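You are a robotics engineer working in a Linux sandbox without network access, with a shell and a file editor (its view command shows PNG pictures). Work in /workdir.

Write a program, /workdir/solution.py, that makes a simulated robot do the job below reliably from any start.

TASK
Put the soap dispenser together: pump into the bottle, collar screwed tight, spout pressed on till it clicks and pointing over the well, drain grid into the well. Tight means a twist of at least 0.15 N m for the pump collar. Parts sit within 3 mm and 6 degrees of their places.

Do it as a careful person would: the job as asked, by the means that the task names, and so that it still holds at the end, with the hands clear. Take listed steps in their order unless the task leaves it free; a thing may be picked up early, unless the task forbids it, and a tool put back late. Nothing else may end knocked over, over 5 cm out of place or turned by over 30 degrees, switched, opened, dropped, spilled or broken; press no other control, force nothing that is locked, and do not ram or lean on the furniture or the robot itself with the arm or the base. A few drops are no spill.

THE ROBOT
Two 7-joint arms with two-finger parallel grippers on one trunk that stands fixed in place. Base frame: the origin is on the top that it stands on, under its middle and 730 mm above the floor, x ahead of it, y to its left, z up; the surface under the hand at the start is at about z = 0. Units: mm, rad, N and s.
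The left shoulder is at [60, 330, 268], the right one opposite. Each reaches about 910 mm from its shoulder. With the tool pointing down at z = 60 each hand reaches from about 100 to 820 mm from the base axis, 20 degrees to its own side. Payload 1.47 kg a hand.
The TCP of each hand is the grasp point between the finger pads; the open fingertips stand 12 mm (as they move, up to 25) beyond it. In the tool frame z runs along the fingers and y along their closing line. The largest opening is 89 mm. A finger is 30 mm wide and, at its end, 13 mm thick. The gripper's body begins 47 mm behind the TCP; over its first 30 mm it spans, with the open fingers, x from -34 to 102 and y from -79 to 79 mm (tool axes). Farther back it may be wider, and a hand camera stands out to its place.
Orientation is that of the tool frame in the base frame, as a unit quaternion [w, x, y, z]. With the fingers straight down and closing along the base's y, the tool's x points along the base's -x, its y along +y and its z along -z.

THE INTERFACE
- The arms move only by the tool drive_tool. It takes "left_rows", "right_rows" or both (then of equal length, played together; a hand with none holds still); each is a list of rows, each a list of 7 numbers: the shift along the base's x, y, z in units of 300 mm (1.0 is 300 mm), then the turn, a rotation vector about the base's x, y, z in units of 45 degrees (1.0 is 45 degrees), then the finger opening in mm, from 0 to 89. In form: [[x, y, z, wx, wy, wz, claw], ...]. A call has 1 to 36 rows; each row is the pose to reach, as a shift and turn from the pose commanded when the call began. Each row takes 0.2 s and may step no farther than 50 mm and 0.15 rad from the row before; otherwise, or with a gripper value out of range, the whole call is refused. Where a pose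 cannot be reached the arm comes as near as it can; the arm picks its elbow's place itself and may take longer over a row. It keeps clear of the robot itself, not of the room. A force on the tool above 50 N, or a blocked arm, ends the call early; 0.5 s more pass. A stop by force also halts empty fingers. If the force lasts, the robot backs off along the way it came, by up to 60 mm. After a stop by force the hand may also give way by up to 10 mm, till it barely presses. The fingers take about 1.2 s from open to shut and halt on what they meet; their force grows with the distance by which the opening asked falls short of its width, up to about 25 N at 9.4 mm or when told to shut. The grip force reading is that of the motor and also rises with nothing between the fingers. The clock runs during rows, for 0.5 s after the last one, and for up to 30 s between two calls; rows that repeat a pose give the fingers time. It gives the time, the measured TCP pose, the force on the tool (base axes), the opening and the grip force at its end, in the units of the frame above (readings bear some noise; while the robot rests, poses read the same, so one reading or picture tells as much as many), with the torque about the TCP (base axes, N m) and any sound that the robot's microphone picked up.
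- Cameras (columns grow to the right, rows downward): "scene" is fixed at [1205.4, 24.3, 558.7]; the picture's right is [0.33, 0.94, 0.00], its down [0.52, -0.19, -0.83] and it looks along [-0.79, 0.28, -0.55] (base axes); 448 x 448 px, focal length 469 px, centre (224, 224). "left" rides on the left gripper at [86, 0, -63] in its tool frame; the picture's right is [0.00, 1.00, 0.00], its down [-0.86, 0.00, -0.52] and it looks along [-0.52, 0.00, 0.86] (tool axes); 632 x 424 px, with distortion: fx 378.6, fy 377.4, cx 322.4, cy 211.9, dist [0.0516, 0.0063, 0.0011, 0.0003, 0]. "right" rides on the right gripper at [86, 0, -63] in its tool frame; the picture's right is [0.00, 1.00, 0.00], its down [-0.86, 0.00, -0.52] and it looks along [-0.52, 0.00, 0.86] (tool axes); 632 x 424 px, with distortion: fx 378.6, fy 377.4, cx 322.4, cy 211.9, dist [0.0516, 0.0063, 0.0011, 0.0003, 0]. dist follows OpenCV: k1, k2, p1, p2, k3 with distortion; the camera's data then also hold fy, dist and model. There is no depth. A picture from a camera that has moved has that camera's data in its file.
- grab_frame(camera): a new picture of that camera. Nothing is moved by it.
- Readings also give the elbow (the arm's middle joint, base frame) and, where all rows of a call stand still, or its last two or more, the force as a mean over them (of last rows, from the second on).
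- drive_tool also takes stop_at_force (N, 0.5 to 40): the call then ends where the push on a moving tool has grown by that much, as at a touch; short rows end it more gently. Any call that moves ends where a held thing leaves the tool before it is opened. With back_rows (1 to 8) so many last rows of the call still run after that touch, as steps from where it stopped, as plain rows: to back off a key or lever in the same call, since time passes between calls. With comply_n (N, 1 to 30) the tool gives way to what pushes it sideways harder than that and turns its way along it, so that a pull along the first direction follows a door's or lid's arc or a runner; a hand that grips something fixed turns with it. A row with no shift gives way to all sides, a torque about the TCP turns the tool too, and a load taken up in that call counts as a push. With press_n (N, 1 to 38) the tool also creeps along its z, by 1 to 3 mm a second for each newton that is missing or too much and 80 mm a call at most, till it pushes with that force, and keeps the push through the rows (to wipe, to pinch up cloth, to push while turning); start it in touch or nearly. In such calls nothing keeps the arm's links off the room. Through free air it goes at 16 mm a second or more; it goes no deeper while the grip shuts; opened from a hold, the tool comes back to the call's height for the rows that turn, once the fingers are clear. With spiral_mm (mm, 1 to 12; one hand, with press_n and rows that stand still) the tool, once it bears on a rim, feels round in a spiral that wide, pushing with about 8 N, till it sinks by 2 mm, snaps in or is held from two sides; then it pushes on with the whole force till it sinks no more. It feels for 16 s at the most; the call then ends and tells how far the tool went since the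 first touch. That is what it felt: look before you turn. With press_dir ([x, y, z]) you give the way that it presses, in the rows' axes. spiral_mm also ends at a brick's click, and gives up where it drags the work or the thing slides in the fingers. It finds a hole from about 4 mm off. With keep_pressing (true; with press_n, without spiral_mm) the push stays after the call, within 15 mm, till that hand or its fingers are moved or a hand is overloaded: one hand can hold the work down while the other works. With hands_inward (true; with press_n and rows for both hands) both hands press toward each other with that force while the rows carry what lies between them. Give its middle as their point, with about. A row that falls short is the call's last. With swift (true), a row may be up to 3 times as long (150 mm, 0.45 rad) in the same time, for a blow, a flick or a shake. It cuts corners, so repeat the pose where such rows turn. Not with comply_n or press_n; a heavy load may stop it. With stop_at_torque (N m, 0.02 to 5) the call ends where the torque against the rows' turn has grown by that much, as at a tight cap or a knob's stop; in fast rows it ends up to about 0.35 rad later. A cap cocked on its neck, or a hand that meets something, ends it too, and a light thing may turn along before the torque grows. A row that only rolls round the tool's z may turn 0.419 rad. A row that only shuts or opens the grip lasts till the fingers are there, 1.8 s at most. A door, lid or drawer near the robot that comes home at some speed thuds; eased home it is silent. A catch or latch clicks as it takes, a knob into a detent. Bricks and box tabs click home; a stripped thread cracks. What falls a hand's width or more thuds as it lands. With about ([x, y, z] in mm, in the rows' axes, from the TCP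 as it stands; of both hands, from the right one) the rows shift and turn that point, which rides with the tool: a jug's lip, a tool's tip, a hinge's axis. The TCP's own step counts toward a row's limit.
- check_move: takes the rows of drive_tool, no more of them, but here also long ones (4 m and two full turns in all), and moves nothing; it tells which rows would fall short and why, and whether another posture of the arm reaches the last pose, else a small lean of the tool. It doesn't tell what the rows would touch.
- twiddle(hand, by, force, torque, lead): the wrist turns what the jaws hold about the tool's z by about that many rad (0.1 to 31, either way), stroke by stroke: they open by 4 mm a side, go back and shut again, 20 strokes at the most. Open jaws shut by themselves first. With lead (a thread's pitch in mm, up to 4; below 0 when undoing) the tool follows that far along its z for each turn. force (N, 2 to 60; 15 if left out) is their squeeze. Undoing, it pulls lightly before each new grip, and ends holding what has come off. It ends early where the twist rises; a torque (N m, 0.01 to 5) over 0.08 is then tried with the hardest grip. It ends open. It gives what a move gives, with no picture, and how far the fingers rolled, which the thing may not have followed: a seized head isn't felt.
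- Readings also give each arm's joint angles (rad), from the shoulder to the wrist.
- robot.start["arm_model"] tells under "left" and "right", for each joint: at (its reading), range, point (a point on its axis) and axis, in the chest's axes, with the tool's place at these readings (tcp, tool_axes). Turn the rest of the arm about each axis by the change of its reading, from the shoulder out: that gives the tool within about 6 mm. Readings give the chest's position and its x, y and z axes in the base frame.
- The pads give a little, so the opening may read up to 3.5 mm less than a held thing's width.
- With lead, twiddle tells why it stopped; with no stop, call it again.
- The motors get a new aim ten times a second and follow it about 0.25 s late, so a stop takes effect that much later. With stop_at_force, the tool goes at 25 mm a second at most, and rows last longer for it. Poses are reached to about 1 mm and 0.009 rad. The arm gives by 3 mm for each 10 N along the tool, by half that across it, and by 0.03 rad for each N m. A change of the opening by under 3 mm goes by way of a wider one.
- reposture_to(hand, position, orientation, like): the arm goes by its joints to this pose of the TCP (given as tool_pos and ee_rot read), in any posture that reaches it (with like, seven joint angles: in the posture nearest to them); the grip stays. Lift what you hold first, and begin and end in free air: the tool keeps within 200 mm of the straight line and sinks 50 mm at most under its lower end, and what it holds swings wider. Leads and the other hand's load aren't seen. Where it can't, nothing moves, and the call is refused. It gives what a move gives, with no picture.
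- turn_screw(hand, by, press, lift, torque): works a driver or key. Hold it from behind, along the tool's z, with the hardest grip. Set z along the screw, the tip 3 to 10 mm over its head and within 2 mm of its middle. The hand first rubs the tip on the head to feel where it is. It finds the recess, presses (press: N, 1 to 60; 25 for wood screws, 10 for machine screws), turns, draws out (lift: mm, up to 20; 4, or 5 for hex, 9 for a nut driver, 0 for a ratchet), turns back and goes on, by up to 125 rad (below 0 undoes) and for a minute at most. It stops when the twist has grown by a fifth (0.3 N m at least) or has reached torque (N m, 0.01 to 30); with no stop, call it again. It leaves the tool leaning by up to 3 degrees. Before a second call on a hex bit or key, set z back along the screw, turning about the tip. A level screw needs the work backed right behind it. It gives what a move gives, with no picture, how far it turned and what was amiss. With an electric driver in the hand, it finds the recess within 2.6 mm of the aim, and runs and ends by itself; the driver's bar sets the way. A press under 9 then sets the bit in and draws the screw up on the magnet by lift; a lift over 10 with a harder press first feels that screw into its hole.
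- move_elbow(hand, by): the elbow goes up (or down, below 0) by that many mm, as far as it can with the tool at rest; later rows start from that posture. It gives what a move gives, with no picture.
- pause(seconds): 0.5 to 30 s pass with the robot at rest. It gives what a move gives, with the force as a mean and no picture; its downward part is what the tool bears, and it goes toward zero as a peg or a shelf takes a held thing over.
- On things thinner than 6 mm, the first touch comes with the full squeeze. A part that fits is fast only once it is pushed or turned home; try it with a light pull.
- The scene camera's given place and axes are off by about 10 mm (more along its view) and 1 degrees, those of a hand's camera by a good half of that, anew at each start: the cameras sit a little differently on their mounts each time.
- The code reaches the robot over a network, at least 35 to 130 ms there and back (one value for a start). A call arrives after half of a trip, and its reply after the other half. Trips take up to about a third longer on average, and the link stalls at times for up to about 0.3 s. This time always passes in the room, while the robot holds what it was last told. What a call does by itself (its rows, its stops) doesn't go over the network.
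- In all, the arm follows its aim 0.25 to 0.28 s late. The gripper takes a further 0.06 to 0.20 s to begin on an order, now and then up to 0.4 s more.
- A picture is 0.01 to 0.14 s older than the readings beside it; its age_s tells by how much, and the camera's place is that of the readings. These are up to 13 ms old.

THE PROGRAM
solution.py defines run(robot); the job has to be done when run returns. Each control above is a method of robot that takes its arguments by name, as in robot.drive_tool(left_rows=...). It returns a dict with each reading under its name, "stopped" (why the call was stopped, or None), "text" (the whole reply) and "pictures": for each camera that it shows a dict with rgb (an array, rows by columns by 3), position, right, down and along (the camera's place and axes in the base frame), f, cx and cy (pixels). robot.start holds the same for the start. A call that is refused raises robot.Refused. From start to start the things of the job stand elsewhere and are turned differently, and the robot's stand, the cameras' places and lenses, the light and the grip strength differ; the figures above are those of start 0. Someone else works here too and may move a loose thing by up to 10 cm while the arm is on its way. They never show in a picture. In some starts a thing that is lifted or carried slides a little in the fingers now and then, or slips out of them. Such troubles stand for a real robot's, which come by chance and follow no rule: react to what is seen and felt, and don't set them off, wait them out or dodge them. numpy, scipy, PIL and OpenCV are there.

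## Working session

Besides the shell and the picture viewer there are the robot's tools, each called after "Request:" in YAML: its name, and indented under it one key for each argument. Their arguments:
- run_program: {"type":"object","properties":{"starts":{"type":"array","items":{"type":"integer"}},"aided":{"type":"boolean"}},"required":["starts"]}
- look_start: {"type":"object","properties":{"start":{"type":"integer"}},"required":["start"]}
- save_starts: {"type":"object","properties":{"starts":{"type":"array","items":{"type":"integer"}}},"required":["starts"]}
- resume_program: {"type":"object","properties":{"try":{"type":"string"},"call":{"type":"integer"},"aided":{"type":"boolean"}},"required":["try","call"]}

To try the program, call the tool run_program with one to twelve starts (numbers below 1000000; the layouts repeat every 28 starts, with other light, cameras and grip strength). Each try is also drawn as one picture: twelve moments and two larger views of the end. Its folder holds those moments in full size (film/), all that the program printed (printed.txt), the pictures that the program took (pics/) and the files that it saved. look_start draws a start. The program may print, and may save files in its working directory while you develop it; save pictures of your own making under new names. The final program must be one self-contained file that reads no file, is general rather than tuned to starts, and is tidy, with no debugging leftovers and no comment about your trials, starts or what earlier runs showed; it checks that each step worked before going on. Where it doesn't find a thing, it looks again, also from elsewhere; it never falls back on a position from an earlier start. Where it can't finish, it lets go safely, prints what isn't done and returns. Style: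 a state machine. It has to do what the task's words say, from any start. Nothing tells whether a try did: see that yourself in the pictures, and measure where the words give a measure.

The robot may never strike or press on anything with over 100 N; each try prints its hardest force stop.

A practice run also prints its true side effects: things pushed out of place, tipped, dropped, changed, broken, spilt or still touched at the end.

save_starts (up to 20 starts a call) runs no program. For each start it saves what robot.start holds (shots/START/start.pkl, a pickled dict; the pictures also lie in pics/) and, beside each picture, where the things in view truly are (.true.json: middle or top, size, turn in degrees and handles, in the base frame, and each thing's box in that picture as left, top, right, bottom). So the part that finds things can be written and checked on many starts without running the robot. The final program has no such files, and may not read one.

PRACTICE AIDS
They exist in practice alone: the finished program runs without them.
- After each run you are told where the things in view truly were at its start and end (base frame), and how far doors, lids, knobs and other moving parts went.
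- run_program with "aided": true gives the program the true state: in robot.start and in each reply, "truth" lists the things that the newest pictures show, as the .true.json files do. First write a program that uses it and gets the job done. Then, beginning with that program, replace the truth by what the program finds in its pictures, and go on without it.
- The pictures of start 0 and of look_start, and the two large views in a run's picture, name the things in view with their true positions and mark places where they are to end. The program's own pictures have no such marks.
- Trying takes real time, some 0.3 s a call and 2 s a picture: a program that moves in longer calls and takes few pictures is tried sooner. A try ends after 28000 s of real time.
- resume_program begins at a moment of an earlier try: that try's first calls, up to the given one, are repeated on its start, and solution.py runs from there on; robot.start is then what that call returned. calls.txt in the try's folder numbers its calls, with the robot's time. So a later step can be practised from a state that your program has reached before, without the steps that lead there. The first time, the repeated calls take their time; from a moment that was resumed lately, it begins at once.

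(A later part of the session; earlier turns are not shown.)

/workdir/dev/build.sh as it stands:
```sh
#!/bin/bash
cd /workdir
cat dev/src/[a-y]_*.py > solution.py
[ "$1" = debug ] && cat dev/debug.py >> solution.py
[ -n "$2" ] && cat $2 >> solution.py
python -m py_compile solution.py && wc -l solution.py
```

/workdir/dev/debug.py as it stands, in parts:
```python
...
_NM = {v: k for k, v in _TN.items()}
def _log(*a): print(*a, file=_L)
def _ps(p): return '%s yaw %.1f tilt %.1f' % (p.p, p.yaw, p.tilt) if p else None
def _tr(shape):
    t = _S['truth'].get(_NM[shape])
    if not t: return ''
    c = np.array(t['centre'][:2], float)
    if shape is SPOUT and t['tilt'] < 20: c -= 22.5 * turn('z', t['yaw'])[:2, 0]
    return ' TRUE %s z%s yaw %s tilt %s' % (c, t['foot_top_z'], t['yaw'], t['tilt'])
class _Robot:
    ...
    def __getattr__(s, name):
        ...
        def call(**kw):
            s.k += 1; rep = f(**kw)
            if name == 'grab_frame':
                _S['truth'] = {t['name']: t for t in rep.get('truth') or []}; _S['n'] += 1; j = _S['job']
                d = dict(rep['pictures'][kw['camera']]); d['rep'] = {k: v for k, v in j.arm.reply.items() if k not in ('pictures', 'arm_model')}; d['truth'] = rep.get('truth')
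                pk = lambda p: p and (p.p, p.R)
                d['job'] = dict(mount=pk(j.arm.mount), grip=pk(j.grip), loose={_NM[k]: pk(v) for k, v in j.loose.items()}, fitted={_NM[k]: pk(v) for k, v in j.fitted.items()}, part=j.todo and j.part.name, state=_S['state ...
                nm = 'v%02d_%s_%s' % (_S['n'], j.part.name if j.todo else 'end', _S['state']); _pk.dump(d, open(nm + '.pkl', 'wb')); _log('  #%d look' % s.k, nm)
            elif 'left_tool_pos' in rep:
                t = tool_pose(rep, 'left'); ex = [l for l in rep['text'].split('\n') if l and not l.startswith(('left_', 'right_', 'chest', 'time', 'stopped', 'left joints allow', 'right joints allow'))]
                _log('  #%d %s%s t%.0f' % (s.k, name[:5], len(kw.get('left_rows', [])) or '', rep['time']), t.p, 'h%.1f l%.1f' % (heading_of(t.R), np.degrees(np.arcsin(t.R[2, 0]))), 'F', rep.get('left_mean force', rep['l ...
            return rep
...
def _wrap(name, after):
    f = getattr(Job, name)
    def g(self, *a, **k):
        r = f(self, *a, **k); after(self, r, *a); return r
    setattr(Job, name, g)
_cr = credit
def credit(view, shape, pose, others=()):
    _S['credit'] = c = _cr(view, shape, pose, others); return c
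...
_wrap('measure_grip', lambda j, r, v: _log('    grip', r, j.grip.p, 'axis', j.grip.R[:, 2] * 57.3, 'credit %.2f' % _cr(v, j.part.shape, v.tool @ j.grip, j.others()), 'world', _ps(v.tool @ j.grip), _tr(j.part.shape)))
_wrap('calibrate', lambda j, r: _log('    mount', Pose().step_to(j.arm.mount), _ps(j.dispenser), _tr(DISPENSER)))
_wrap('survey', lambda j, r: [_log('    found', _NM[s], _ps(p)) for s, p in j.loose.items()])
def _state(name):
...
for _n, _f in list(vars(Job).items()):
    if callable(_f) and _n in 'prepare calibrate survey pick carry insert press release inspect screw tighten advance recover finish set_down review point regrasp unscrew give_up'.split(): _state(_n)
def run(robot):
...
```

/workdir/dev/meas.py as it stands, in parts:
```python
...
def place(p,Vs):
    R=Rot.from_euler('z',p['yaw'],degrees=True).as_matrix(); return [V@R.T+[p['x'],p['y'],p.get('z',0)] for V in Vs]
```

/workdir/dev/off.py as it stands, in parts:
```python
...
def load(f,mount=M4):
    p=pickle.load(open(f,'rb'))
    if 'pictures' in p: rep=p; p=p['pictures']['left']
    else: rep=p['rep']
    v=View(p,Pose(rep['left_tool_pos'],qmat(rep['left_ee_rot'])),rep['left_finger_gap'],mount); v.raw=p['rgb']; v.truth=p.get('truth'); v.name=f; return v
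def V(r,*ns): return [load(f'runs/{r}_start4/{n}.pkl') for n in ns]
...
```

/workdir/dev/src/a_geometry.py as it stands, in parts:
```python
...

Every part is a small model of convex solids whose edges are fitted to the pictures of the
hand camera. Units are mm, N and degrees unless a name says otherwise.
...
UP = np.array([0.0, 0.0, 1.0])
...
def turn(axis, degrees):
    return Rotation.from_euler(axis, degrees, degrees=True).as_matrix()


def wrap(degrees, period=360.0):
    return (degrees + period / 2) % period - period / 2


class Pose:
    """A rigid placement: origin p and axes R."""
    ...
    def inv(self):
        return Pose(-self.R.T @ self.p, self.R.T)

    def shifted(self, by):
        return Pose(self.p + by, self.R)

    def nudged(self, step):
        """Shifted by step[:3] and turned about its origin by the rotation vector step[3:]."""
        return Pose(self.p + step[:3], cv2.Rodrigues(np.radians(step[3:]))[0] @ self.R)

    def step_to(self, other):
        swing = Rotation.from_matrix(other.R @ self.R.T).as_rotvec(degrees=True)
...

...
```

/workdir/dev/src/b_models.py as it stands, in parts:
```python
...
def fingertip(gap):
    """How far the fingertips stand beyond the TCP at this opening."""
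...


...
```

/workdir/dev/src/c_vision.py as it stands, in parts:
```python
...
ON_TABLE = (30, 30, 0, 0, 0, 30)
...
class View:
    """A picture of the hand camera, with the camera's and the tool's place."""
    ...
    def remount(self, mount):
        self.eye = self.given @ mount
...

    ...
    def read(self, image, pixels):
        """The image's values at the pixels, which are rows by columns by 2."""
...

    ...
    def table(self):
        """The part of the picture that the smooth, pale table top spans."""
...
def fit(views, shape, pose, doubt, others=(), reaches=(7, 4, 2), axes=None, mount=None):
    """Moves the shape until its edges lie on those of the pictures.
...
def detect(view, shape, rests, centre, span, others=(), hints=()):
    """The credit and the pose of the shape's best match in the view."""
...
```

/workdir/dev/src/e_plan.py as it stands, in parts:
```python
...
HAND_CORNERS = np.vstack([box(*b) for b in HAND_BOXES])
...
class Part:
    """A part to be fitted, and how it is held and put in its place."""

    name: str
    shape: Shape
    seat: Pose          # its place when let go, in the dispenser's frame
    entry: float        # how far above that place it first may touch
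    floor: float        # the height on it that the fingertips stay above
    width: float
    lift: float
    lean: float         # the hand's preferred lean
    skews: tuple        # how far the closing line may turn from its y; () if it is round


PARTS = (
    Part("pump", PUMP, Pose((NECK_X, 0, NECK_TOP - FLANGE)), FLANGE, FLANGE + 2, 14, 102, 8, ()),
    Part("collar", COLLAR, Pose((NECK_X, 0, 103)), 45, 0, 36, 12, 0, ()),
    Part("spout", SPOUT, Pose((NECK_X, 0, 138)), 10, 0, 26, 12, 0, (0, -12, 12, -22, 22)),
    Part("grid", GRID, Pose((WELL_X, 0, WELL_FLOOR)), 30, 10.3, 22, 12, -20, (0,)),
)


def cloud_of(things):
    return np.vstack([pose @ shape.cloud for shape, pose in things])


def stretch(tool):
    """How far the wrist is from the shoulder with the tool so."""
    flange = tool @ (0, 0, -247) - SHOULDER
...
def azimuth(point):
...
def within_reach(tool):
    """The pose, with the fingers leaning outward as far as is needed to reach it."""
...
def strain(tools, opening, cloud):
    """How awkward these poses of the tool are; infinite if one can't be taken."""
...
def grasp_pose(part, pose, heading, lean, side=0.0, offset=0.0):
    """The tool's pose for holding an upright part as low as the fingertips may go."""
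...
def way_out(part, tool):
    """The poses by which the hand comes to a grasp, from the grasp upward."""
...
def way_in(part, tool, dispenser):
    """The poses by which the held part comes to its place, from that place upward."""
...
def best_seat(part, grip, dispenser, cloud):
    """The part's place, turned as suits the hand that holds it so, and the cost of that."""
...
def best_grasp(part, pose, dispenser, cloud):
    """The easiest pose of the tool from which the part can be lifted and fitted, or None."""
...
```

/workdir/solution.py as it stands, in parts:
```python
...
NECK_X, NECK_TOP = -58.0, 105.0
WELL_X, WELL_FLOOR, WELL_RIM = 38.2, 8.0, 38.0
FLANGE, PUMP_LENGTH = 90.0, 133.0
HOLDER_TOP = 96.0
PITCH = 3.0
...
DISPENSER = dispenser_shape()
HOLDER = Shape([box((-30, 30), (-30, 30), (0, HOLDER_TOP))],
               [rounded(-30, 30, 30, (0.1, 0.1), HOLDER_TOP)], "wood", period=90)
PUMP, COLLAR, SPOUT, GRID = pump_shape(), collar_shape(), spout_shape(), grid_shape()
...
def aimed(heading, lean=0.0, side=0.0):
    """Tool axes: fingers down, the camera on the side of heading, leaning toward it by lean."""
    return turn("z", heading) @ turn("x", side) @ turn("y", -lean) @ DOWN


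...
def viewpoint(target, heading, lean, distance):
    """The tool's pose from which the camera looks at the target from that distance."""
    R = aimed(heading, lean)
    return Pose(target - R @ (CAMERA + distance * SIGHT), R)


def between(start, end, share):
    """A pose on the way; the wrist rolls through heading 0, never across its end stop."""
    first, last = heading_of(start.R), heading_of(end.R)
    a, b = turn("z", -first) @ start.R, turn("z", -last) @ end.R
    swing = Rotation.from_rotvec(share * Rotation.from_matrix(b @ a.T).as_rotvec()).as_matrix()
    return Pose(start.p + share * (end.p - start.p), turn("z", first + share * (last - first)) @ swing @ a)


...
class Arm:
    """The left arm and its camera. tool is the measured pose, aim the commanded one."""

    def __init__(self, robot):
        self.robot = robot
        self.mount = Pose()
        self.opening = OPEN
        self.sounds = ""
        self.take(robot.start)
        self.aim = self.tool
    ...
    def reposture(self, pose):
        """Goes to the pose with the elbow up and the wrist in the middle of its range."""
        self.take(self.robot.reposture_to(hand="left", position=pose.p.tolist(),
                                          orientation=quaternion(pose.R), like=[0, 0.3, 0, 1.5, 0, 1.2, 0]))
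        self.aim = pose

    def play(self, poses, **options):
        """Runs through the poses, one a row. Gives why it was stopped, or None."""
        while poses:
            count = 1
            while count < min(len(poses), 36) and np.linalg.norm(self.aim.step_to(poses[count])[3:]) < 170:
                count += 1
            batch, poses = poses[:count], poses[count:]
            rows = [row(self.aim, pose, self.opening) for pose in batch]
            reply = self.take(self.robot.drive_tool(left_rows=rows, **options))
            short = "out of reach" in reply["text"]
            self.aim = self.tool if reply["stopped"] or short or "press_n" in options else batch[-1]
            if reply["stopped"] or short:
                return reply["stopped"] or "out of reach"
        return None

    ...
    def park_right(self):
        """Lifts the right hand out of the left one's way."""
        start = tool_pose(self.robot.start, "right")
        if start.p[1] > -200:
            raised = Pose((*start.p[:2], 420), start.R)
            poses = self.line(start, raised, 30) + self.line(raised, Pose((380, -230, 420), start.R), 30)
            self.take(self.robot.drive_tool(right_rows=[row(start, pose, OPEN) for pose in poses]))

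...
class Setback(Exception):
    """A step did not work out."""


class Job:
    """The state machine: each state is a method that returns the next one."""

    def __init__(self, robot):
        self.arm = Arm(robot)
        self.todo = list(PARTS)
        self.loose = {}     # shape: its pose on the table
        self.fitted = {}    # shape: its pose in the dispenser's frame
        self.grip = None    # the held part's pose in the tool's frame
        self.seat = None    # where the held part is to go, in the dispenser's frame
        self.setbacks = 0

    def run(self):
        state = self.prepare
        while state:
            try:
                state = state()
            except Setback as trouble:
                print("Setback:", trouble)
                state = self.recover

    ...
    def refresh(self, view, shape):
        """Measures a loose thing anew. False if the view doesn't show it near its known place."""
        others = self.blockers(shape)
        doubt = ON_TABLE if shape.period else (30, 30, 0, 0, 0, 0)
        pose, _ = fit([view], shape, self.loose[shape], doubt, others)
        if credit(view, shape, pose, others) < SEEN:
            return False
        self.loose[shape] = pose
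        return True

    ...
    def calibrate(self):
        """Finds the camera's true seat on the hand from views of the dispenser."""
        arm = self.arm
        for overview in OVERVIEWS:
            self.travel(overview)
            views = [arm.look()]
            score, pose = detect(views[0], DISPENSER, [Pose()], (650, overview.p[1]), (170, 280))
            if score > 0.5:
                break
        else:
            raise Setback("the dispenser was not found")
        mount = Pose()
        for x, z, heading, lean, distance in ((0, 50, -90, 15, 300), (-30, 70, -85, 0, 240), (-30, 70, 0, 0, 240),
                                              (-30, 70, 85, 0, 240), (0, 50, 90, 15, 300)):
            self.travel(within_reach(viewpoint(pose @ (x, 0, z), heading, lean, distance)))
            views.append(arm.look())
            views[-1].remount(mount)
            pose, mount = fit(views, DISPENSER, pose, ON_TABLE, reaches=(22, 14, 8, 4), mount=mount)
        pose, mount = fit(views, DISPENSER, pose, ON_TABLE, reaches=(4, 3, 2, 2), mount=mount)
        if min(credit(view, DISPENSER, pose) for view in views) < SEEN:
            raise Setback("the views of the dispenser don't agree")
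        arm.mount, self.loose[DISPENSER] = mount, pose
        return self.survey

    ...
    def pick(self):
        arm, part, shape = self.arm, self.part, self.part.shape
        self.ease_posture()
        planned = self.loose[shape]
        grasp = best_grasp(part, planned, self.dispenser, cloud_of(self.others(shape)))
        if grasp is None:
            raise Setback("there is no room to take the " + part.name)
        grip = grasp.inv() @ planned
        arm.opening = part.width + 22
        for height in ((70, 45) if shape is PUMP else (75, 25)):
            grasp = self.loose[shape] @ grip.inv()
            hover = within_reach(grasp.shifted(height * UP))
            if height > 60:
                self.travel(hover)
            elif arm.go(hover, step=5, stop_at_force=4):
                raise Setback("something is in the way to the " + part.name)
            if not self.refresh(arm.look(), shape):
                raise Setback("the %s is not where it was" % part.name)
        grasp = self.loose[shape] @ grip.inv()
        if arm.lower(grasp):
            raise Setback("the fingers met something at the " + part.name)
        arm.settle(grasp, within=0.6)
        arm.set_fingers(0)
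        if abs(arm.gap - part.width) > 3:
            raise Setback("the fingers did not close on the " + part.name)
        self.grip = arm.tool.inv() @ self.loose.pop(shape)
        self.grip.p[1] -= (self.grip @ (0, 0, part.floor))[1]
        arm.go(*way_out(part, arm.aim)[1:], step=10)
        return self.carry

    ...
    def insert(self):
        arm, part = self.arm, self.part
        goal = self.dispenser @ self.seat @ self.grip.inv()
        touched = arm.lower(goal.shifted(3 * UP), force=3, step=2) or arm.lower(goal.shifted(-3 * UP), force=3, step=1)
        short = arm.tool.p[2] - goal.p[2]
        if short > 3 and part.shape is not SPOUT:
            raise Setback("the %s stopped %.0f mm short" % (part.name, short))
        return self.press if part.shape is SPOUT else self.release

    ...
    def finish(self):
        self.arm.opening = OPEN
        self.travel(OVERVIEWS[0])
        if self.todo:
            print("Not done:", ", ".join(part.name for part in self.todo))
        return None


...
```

```bash
cd /workdir; cat > dev/src/d_arm.py <<'EOF'

# ---------------------------------------------------------------------------- the arm

OPEN = 89.0
SHOULDER = np.array([60.0, 330.0, 268.0])
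CAMERA = np.array([86.0, 0.0, -64.0])
SIGHT = np.array([-0.517, 0.0, 0.856])
DOWN = np.diag([1.0, -1.0, -1.0])


class Setback(Exception):
    """A step did not work out."""


def aimed(heading, lean=0.0, side=0.0):
    """Tool axes: fingers down, the camera on the side of heading, leaning toward it by lean."""
    return turn("z", heading) @ turn("x", side) @ turn("y", -lean) @ DOWN


def swing_of(R):
    """The rotation vector that takes the fingers from straight down to their direction."""
    axis = np.cross(-UP, R[:, 2])
    return axis / (np.linalg.norm(axis) + 1e-9) * np.degrees(np.arccos(np.clip(-R[2, 2], -1, 1)))


def heading_of(R):
    return Pose(R=spin(-swing_of(R)) @ R).yaw


def viewpoint(target, heading, lean, distance):
    """The tool's pose from which the camera looks at the target from that distance."""
    R = aimed(heading, lean)
    return Pose(target - R @ (CAMERA + distance * SIGHT), R)


def between(start, end, share):
    """A pose on the way; the wrist rolls through heading 0, never across its end stop."""
    def mixed(first, last):
        return first + share * (last - first)

    swing, heading = mixed(swing_of(start.R), swing_of(end.R)), mixed(heading_of(start.R), heading_of(end.R))
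    return Pose(mixed(start.p, end.p), spin(swing) @ aimed(heading))


def line(start, end, step):
    """Poses from start to end that lie at most step apart."""
    angle = np.linalg.norm(swing_of(end.R) - swing_of(start.R)) + abs(heading_of(end.R) - heading_of(start.R))
    count = max(1, int(np.ceil(max(np.linalg.norm(end.p - start.p) / step, angle / 6))))
    return [between(start, end, k / count) for k in range(1, count + 1)]


def tool_pose(reply, hand):
    axes = Rotation.from_quat(np.roll(reply[hand + "_ee_rot"], -1)).as_matrix()
    return Pose(reply[hand + "_tool_pos"], axes)


def row(origin, pose, opening):
    step = origin.step_to(pose)
    return [*(step[:3] / 300).tolist(), *(step[3:] / 45).tolist(), float(opening)]


class Arm:
    """The left arm and its camera. tool is the measured pose, aim the commanded one."""

    def __init__(self, robot):
        self.robot = robot
        self.mount = Pose()
        self.opening = OPEN
        self.sounds = ""
        self.take(robot.start)
        self.aim = self.tool

    def take(self, reply):
        self.reply = reply
        self.tool = tool_pose(reply, "left")
        self.gap = reply["left_finger_gap"]
        self.joints = reply["left_joint angles"]
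        self.force = np.array(reply.get("left_mean force", reply["left_contact_force"]))
        self.sounds += "".join(text for text in reply["text"].splitlines() if text.startswith("heard"))
        return reply

    def reposture(self, pose):
        """Goes to the pose with the elbow up and the wrist in the middle of its range."""
        quaternion = np.roll(Rotation.from_matrix(pose.R).as_quat(), 1)
        self.take(self.robot.reposture_to(hand="left", position=pose.p.tolist(),
                                          orientation=quaternion.tolist(), like=[0, 0.3, 0, 1.5, 0, 1.2, 0]))
        self.aim = pose

    def play(self, poses, **options):
        """Runs through the poses, one a row. Gives why it was stopped, or None."""
        while poses:
            count = 1
            while count < min(len(poses), 36) and np.linalg.norm(self.aim.step_to(poses[count])[3:]) < 170:
                count += 1
            batch, poses = poses[:count], poses[count:]
            rows = [row(self.aim, pose, self.opening) for pose in batch]
            reply = self.take(self.robot.drive_tool(left_rows=rows, **options))
            stopped = reply["stopped"] or ("out of reach" if "out of reach" in reply["text"] else None)
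            self.aim = self.tool if stopped else batch[-1]
            if stopped:
                return stopped
        return None

    def go(self, *stops, step=30.0, hold=2, **options):
        poses = []
        for stop in stops:
            poses += line(poses[-1] if poses else self.aim, stop, step)
        return self.play(poses + poses[-1:] * hold, **options)

    def move(self, *stops, **options):
        """Like go, where nothing should be in the way."""
        stopped = self.go(*stops, **options)
        if stopped:
            raise Setback("the arm was stopped: " + stopped)

    def approach(self, goal, step=5.0):
        """Goes gently to the goal and makes up for what the arm falls short of it."""
        self.move(goal, step=step, stop_at_force=4.5)
        for _ in range(2):
            miss = self.tool.step_to(goal)
            if np.linalg.norm(miss[:3]) < 0.9 and np.linalg.norm(miss[3:]) < 0.8:
                break
            self.move(self.aim.nudged(0.7 * miss), step=3)
        self.aim = between(goal, self.tool, 0.3)

    def sink(self, depth, force, step=1.0):
        """Feels its way straight down. True if it met that force."""
        return bool(self.go(self.aim.shifted(-depth * UP), step=step, hold=1, stop_at_force=force))

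    def set_fingers(self, opening):
        self.opening = opening
        self.play([self.aim] * 3)

    def twiddle(self, turns, torque):
        """Screws on what is between the fingers. True if the twist rose to the torque."""
        reply = self.take(self.robot.twiddle(hand="left", by=2 * np.pi * turns, force=20, torque=torque, lead=PITCH))
        self.aim, self.opening = self.tool, self.gap
        roll = -np.degrees(self.joints[6])
        shares = np.linspace(0, 1, int(abs(roll) / 7) + 2)
        self.play([self.aim.nudged(np.r_[0, 0, 0, roll * share * UP]) for share in shares])
        return "twist" in (reply["stopped"] or "")

    def park_right(self):
        """Lifts the right hand out of the left one's way."""
        start = tool_pose(self.robot.start, "right")
        if start.p[1] > -200:
            raised = Pose((*start.p[:2], 420), start.R)
            poses = line(start, raised, 30) + line(raised, Pose((380, -230, 420), start.R), 30)
            self.take(self.robot.drive_tool(right_rows=[row(start, pose, OPEN) for pose in poses]))

    def look(self):
        picture = self.robot.grab_frame(camera="left")["pictures"]["left"]
        return View(picture, self.tool, self.gap, self.mount)

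EOF
python - <<'EOF'
def sub(f,a,b,n=1):
    s=open(f).read(); assert s.count(a)>=1,(f,a); open(f,'w').write(s.replace(a,b) if n==0 else s.replace(a,b,n))
A='dev/src/a_geometry.py'; E='dev/src/e_plan.py'
sub(A,'''def wrap(''','''def spin(vector):
    return cv2.Rodrigues(np.radians(vector))[0]


def wrap(''')
sub(A,"cv2.Rodrigues(np.radians(step[3:]))[0] @ self.R","spin(step[3:]) @ self.R")
s=open(E).read()
i=s.index('    name: str'); j=s.index('def cloud_of')
s=s[:i]+'''    shape: Shape
    seat: Pose          # its place when let go, in the dispenser's frame
    entry: float        # how far above that place it first may touch
    snug: float         # how far above that place the fit gets close
    floor: float        # the height on it that the fingertips stay above
    width: float
    lift: float         # how far it has to rise to come free
    lean: float         # the hand's preferred lean
    skews: tuple        # how far the closing line may turn from its y; () if it is round

    @property
    def name(self):
        return self.shape.name


PARTS = (
    Part(PUMP, Pose((NECK_X, 0, NECK_TOP - FLANGE)), FLANGE, 38, FLANGE + 2, 14, 102, 8, ()),
    Part(COLLAR, Pose((NECK_X, 0, 103)), 45, 9, 0, 36, 12, 0, ()),
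    Part(SPOUT, Pose((NECK_X, 0, 138)), 10, 10, 0, 26, 12, 0, (0, -12, 12, -22, 22)),
    Part(GRID, Pose((WELL_X, 0, WELL_FLOOR)), 30, 30, DECK - 1, 22, 12, -20, (0,)),
)


'''+s[j:]
open(E,'w').write(s)
EOF
cat > dev/src/f_job.py <<'EOF'

# ---------------------------------------------------------------------------- the job

OVERVIEWS = [viewpoint(np.array([x, y, 0.0]), heading, lean, distance) for x, y, heading, lean, distance in (
    (660, 360, 0, 22, 400), (660, 100, 0, 22, 400), (690, 230, 0, 30, 300),
    (660, -60, -30, 25, 360), (660, 540, 20, 25, 360), (560, 230, 0, 5, 400))]
SEEN = 0.6
MOST_SETBACKS = 14
COLLAR_DOWN = 94.0
TIGHT = 0.25


class Job:
    """The state machine: each state is a method that returns the next one."""

    def __init__(self, robot):
        self.arm = Arm(robot)
        self.todo = list(PARTS)
        self.loose = {}         # shape: its pose on the table
        self.fitted = {}        # shape: its pose in the dispenser's frame
        self.secured = set()    # the collar once it is tight, the spout once it has clicked
        self.grip = None        # the held part's pose in the tool's frame
        self.origin = None      # the pose that the held part was taken from
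        self.seat = None        # where the held part is to go, in the dispenser's frame
        self.way_back = []      # the poses by which the hand gets clear of where it is
        self.setbacks = 0

    def run(self):
        state = self.prepare
        while state:
            try:
                state = state()
            except (Setback, self.arm.robot.Refused) as trouble:
                print("Setback:", trouble)
                self.setbacks += 1
                state = self.recover if self.setbacks < MOST_SETBACKS + 3 else None
        if self.todo:
            print("Not done:", ", ".join(part.name for part in self.todo))

    # ------------------------------------------------------------ what is known

    @property
    def part(self):
        return self.todo[0]

    @property
    def dispenser(self):
        return self.loose[DISPENSER]

    def others(self, shape=None):
        """All known things but this one and the held one, each as shape and pose."""
        things = list(self.loose.items()) + [(s, self.dispenser @ pose) for s, pose in self.fitted.items()]
        return [(s, pose) for s, pose in things if s is not shape]

    def blockers(self, shape):
        held = [(self.part.shape, self.arm.tool @ self.grip)] if self.grip else []
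        return self.others(shape) + held

    def refresh(self, views, shape):
        """Measures a loose thing anew."""
        doubt = ON_TABLE if shape.period else (30, 30, 0, 0, 0, 0)
        score, pose = best_fit(views, shape, [self.loose[shape]], doubt, self.blockers(shape), share=0.15)
        if score < SEEN:
            raise Setback("the %s is not where it was" % shape.name)
        self.loose[shape] = pose

    def measure_grip(self, view):
        """Measures how the part lies in the fingers, in which it may have slid or swung."""
        shape, pose = self.part.shape, view.tool @ self.grip
        pads, closing = view.tool @ (0, 0, fingertip(view.gap) - 8), view.tool.R[:, 1]
        starts = [Pose(pads, spin(swing * closing)) @ pose.shifted(-pads - drop * UP)
                  for drop in (0, 6, 12, 18) for swing in (0, -12, 12, -24, 24, -40, 40)]
        across = np.cross(closing, pose.R[:, 2])
        axes = np.c_[across, np.cross(pose.R[:, 2], across), pose.R[:, 2]]
        doubt = (4, 1, 4, 0.5, 8, 4 if shape.period else 0)
        score, pose = best_fit([view], shape, starts, doubt, self.others(), axes=axes)
        if score < SEEN:
            raise Setback("the %s is not seen in the fingers" % shape.name)
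        self.grip = view.tool.inv() @ pose

    def measure_fitted(self, views, part):
        """Measures a part on the dispenser. Gives its shift and turn from its seat."""
        shape = part.shape
        starts = [self.fitted[shape] @ Pose((0, 0, z), turn("z", yaw))
                  for z in (0, -5, 5, -10) for yaw in ((0, -8, 8) if shape is SPOUT else (0,))]
        doubt = (2, 2, 3, 2, 2, 10 if shape.period else 0)
        score, pose = best_fit(views, shape, [self.dispenser @ start for start in starts], doubt, self.others(shape))
        if score < SEEN:
            del self.fitted[shape]
            raise Setback("the %s is not seen on the dispenser" % shape.name)
        pose = self.fitted[shape] = self.dispenser.inv() @ pose
        return pose.p - part.seat.p, max(pose.tilt, abs(wrap(pose.yaw, shape.period)) if shape.period else 0)

    # ------------------------------------------------------------ moves

    def travel(self, goal):
        """Out of where it is, up over all things, across, and down to the goal."""
        arm = self.arm
        self.back_off()
        top = max([(pose @ shape.corners)[:, 2].max() for shape, pose in self.others()], default=170)
        hang = max(28, *(-(HAND_CORNERS @ pose.R[2]).min() for pose in (arm.aim, goal)))
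        if self.grip:
            hang = max(hang, np.linalg.norm(self.grip @ self.part.shape.corners, axis=1).max())
        ends = [within_reach(Pose((*pose.p[:2], max(pose.p[2], top + hang + 12)), pose.R)) for pose in (arm.aim, goal)]
        arm.move(*ends)
        if ends[1].p[2] > goal.p[2] + 1:
            arm.move(goal, step=5, stop_at_force=5)

    def back_off(self):
        way, self.way_back = [pose for pose in self.way_back if pose.p[2] > self.arm.aim.p[2] + 1], []
        if way:
            self.arm.move(*way, step=10)

    def close_on(self, pose):
        """Shuts the fingers on the part that has this pose."""
        arm, part = self.arm, self.part
        arm.set_fingers(0)
        if abs(arm.gap - part.width) > 3.5:
            arm.set_fingers(part.width + 14)
            raise Setback("the fingers did not close on the " + part.name)
        self.loose.pop(part.shape, None)
        self.fitted.pop(part.shape, None)
        self.grip = arm.tool.inv() @ pose
        self.grip.p[1] -= (self.grip @ (0, 0, part.floor))[1]

    def look_at_dispenser(self):
        """Two views from the side and from the well's end, by which it is measured anew."""
        self.back_off()
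        self.arm.opening = OPEN
        target, yaw = self.dispenser @ (-10, 0, 85), self.dispenser.yaw
        headings = sorted((wrap(yaw - 90, 180), wrap(yaw, 360) if abs(wrap(yaw)) < 125 else wrap(yaw + 180)),
                          key=lambda heading: abs(heading - heading_of(self.arm.aim.R)))
        views = []
        for heading in headings:
            self.travel(within_reach(viewpoint(target, heading, 8, 230)))
            views.append(self.arm.look())
        self.refresh(views, DISPENSER)
        return views

    # ------------------------------------------------------------ states: finding things

    def prepare(self):
        self.arm.park_right()
        self.arm.reposture(OVERVIEWS[0])
        return self.calibrate

    def calibrate(self):
        """Finds the camera's true seat on the hand from views of the dispenser."""
        arm = self.arm
        for overview in OVERVIEWS:
            self.travel(overview)
            views = [arm.look()]
            score, pose = detect(views[0], DISPENSER, [Pose()], (650, overview.p[1]), (170, 280))
            if score > 0.5:
                break
        else:
            raise Setback("the dispenser was not found")
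        mount = Pose()
        for x, z, heading, lean, distance in ((0, 50, -90, 15, 300), (-30, 70, -85, 0, 240), (-30, 70, 0, 0, 240),
                                              (-30, 70, 85, 0, 240), (0, 50, 90, 15, 300)):
            self.travel(within_reach(viewpoint(pose @ (x, 0, z), heading, lean, distance)))
            views.append(arm.look())
            views[-1].remount(mount)
            pose, mount = fit(views, DISPENSER, pose, ON_TABLE, reaches=(22, 14, 8, 4), mount=mount)
        pose, mount = fit(views, DISPENSER, pose, ON_TABLE, reaches=(4, 3, 2, 2), mount=mount)
        if min(credit(view, DISPENSER, pose) for view in views) < SEEN:
            raise Setback("the views of the dispenser don't agree")
        arm.mount, self.loose[DISPENSER] = mount, pose
        return self.survey

    def survey(self):
        """Finds all things that are loose on the table."""
        arm, current = self.arm, self.part.shape
        away = set(self.fitted) | ({current} if self.grip else set())
        wanted = [shape for shape in (DISPENSER, HOLDER, GRID, COLLAR, SPOUT) if shape not in away]
        scores = dict.fromkeys(wanted, 0.0)
        for number, overview in enumerate(OVERVIEWS):
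            self.travel(overview)
            if number == 0 and max(abs(arm.joints[0]), abs(arm.joints[2])) > 1.0:
                arm.reposture(overview)
            view = arm.look()
            for shape in wanted:
                hints = [self.loose[shape]] if shape in self.loose else []
                score, pose = detect(view, shape, [Pose()], (650, overview.p[1]), (170, 280),
                                     self.blockers(shape), hints)
                if score > max(scores[shape], SEEN):
                    scores[shape], self.loose[shape] = score, pose
            if number > 0 and all(scores.get(shape, 1) > 0.7 for shape in (DISPENSER, HOLDER, current)):
                break
        for shape in (DISPENSER, HOLDER if current is PUMP else current):
            if scores.get(shape) == 0:
                raise Setback("the %s was not found" % shape.name)
        if current in away:
            return self.carry if self.grip else self.inspect
        if current is PUMP:
            self.loose[PUMP] = self.loose[HOLDER] @ Pose((0, 0, HOLDER_TOP - FLANGE))
        return self.pick

    # ------------------------------------------------------------ states: fitting a part

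    def pick(self):
        arm, part, shape = self.arm, self.part, self.part.shape
        grasp = best_grasp(part, self.loose[shape], self.dispenser, cloud_of(self.others(shape)))
        if grasp is None:
            raise Setback("there is no room to take the " + part.name)
        hold = self.loose[shape].inv() @ grasp
        arm.opening = part.width + 22
        self.travel(within_reach(grasp.shifted(72 * UP)))
        self.refresh([arm.look()], shape)
        self.way_back = [arm.aim]
        arm.move(within_reach((self.loose[shape] @ hold).shifted((45 if shape is PUMP else 27) * UP)),
                 step=5, stop_at_force=4)
        self.refresh([arm.look()], shape)
        self.origin = self.loose[shape]
        arm.approach(self.origin @ hold)
        self.close_on(self.origin)
        self.way_back = way_out(part, arm.aim)[1:]
        return self.carry

    def carry(self):
        """Brings the held part over its place."""
        part = self.part
        cost, seat = best_seat(part, self.grip, self.dispenser, cloud_of(self.others()))
        if cost == np.inf:
            return self.put_back
        self.seat = self.dispenser.inv() @ seat
        self.travel(way_in(part, seat @ self.grip.inv(), self.dispenser)[-1])
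        return self.align

    def align(self):
        """Looks at the held part and its place, and lines them up."""
        arm, part = self.arm, self.part
        for _ in range(4):
            view = arm.look()
            self.measure_grip(view)
            self.refresh([view], DISPENSER)
            way = way_in(part, self.dispenser @ self.seat @ self.grip.inv(), self.dispenser)
            miss = arm.tool.step_to(way[1])
            if np.linalg.norm(miss[:3]) < 4 and np.linalg.norm(miss[3:]) < 2:
                self.way_back = way[1:]
                return self.insert
            if strain(way, part.width + 12, cloud_of(self.others())) == np.inf:
                return self.carry
            swung = np.linalg.norm(miss[3:]) > 5
            self.way_back = way[2:]
            arm.move(way[-1].shifted(8 * UP) if swung else way[1], step=4, stop_at_force=4)
        raise Setback("the %s could not be lined up" % part.name)

    def insert(self):
        """Lowers the part into its place, giving way to what pushes it aside."""
        arm, part = self.arm, self.part
        goal = self.dispenser @ self.seat @ self.grip.inv()
        arm.approach(goal.shifted((part.snug + 4) * UP), step=3)
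        arm.sounds = ""
        for _ in range(5):
            touched = arm.sink(arm.tool.p[2] - goal.p[2] + 5, force=3.5, step=1.2)
            short = arm.tool.p[2] - goal.p[2]
            if not touched or short < 2.5:
                return self.press if part.shape is SPOUT else self.release
            arm.go(arm.aim.shifted(0.25 * np.clip(arm.force, -4, 4) * (1, 1, 0)), hold=1)
        raise Setback("the %s stopped %.0f mm short" % (part.name, short))

    def press(self):
        """Presses the held spout down until it clicks."""
        arm = self.arm
        for _ in range(12):
            if "snap" in arm.sounds:
                self.secured.add(SPOUT)
            if SPOUT in self.secured or arm.force[2] > 14:
                break
            arm.go(arm.aim.shifted(-1.2 * UP), hold=1)
        return self.release

    def release(self):
        arm, part = self.arm, self.part
        self.fitted[part.shape] = self.dispenser.inv() @ arm.tool @ self.grip
        self.grip = None
        arm.aim = arm.tool
        arm.set_fingers(part.width + 12)
        self.way_back = way_in(part, arm.aim, self.dispenser)[1:] if part.shape is GRID else [arm.aim.shifted(50 * UP)]
        return self.inspect

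    def inspect(self):
        """Checks the part on the dispenser, and chooses what it still needs."""
        part, shape = self.part, self.part.shape
        shift, angle = self.measure_fitted(self.look_at_dispenser(), part)
        placed = np.linalg.norm(shift[:2]) < 2.3 and shift[2] < 3.3 and angle < 4
        if not placed:
            raise Setback("the %s does not sit right" % part.name)
        if shape is COLLAR and not (shape in self.secured and self.fitted[shape].p[2] < COLLAR_DOWN + 2.5):
            return self.screw
        if shape is SPOUT and shape not in self.secured:
            raise Setback("the spout has not clicked")
        self.todo.pop(0)
        return self.survey if self.todo else self.finish

    def screw(self):
        """Runs the collar down its thread, then tightens it in a short stroke."""
        arm = self.arm
        height = min(self.fitted[COLLAR].p[2], self.part.seat.p[2])

        def grasp():
            collar = self.dispenser @ Pose((NECK_X, 0, height))
            return grasp_pose(self.part, collar, azimuth(collar.p), 0)

        arm.opening = 54
        self.travel(grasp().shifted(55 * UP))
        self.refresh([arm.look()], DISPENSER)
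        self.way_back = [arm.aim]
        arm.approach(grasp())
        start = arm.tool.p[2]
        turns = max(height - COLLAR_DOWN, 0) / PITCH + 0.6
        if any(arm.twiddle(turns / 2, 0.07) for _ in range(2)) and arm.twiddle(0.08, TIGHT):
            self.secured.add(COLLAR)
        self.fitted[COLLAR] = Pose((NECK_X, 0, max(height + arm.tool.p[2] - start, COLLAR_DOWN)))
        return self.inspect

    # ------------------------------------------------------------ states: troubles and the end

    def recover(self):
        """Gets clear and goes on from a new look at everything."""
        arm = self.arm
        if self.grip:
            arm.set_fingers(0)
            if arm.gap < 2.5:
                print("The %s has slipped out of the fingers." % self.part.name)
                self.grip = None
                arm.set_fingers(40)
        self.back_off()
        if self.setbacks >= MOST_SETBACKS:
            return self.put_back if self.grip else self.finish
        return self.survey if DISPENSER in self.loose else self.calibrate

    def put_back(self):
        """Sets the held part down where it came from."""
        arm, part = self.arm, self.part
        way = way_out(part, self.origin @ self.grip.inv())
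        self.travel(way[-1])
        self.way_back = way[1:]
        arm.move(*way[-2:0:-1], step=5, stop_at_force=4)
        arm.sink(part.lift + 8, force=3, step=2)
        self.loose[part.shape], self.grip = self.origin, None
        arm.set_fingers(part.width + 14)
        return self.recover

    def finish(self):
        self.travel(OVERVIEWS[0])
        return None


def run(robot):
    Job(robot).run()
EOF
python - <<'EOF'
s=open('/workdir/dev/debug.py').read()
i=s.index("_cr = credit"); j=s.index("_wrap('calibrate'")
s=s[:i]+'''_bf = best_fit
def best_fit(views, shape, *a, **k):
    r = _bf(views, shape, *a, **k)
    if _S['state'] not in ('survey', 'calibrate'): _log('    fit', shape.name, 'credit %.2f' % r[0], _ps(r[1]), _tr(shape))
    else: _S.setdefault('det', []).append('%s %.2f' % (shape.name, r[0]))
    return r
_wrap('measure_fitted', lambda j, r, v, part: _log('    fitted', part.name, r[0], 'angle %.1f' % r[1]))
_wrap('measure_grip', lambda j, r, v: _log('    grip', j.grip.p, 'axis', j.grip.R[:, 2] * 57.3))
_ap = Arm.approach
def _approach(self, goal, **k):
    _ap(self, goal, **k); _log('    approach miss', self.tool.step_to(goal))
Arm.approach = _approach
'''+s[j:]
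s=s.replace("_wrap('survey', lambda j, r: [_log('    found', _NM[s], _ps(p)) for s, p in j.loose.items()])","_wrap('survey', lambda j, r: [_log('    scores', _S.pop('det'))] + [_log('    found', s.name, _ps(p), _tr(s)) for s, p in j.loose.items()])")
s=s.replace("_S['truth'] = {t['name']: t for t in rep.get('truth') or []}","_S['truth'] = {**(_S['truth'] if _S['state'] == 'survey' else {}), **{t['name']: t for t in rep.get('truth') or []}}")
s=s.replace("if _S['n'] == 1","").replace("nm = 'v%02d","_S['n'] == 1 and _log(list(rep)); nm = 'v%02d")
s=s.replace("'prepare calibrate survey pick carry insert","'align put_back retake tap prepare calibrate survey pick carry insert")
open('/workdir/dev/debug.py','w').write(s)
EOF
dev/build.sh debug; sed -i 's/^def lean_of.*/def lean_of(R): return np.degrees(np.arcsin(R[2,0]))/' dev/off.py; OMP_NUM_THREADS=1 timeout 500 python dev/t9.py | tail -8
```

```text
1225 solution.py
20 p h -20 l  8 s 0 r569 c 5> 6 | c h -10 l  0 s 0 r558 c20>11 | s h  86 l  0 s 0 r575 c16>14 | g h  94 l-20 s 0 r619 c20> 7 11.7s
21 p h -20 l  8 s 0 r563 c 5> 6 | c h   0 l  4 s 0 r630 c 6>11 | s h  78 l  0 s 0 r617 c20>14 | g h  69 l-16 s 0 r623 c20> 7 19.3s
22 missing 'pump holder'
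23 p h -20 l  8 s 0 r564 c 5> 6 | c h -60 l  0 s 0 r583 c20>11 | s h  83 l  0 s 0 r592 c19>14 | g h  86 l-20 s 0 r596 c20> 7 12.4s
24 p h -20 l  8 s 0 r546 c 5> 6 | c h -30 l 12 s 0 r620 c18>11 | s h  69 l -8 s 0 r604 c15>15 | g h  94 l-16 s 0 r622 c20> 7 13.6s
25 p h -10 l  8 s 0 r531 c 5> 6 | c h -30 l  0 s 0 r617 c20>11 | s h  48 l -8 s 0 r586 c15>15 | g h 114 l-20 s 0 r580 c20> 7 14.4s
26 p h -20 l  8 s 0 r507 c 5> 6 | c h -20 l  8 s 0 r621 c20>11 | s h  82 l-16 s 0 r574 c11>15 | g h -90 l-20 s 0 r606 c20> 7 17.8s
27 p h -20 l  8 s 0 r581 c 5> 6 | c h -70 l  0 s 0 r598 c20>11 | s h  80 l-20 s 0 r581 c13>15 | g h 111 l-20 s 0 r577 c20> 7 19.5s
```

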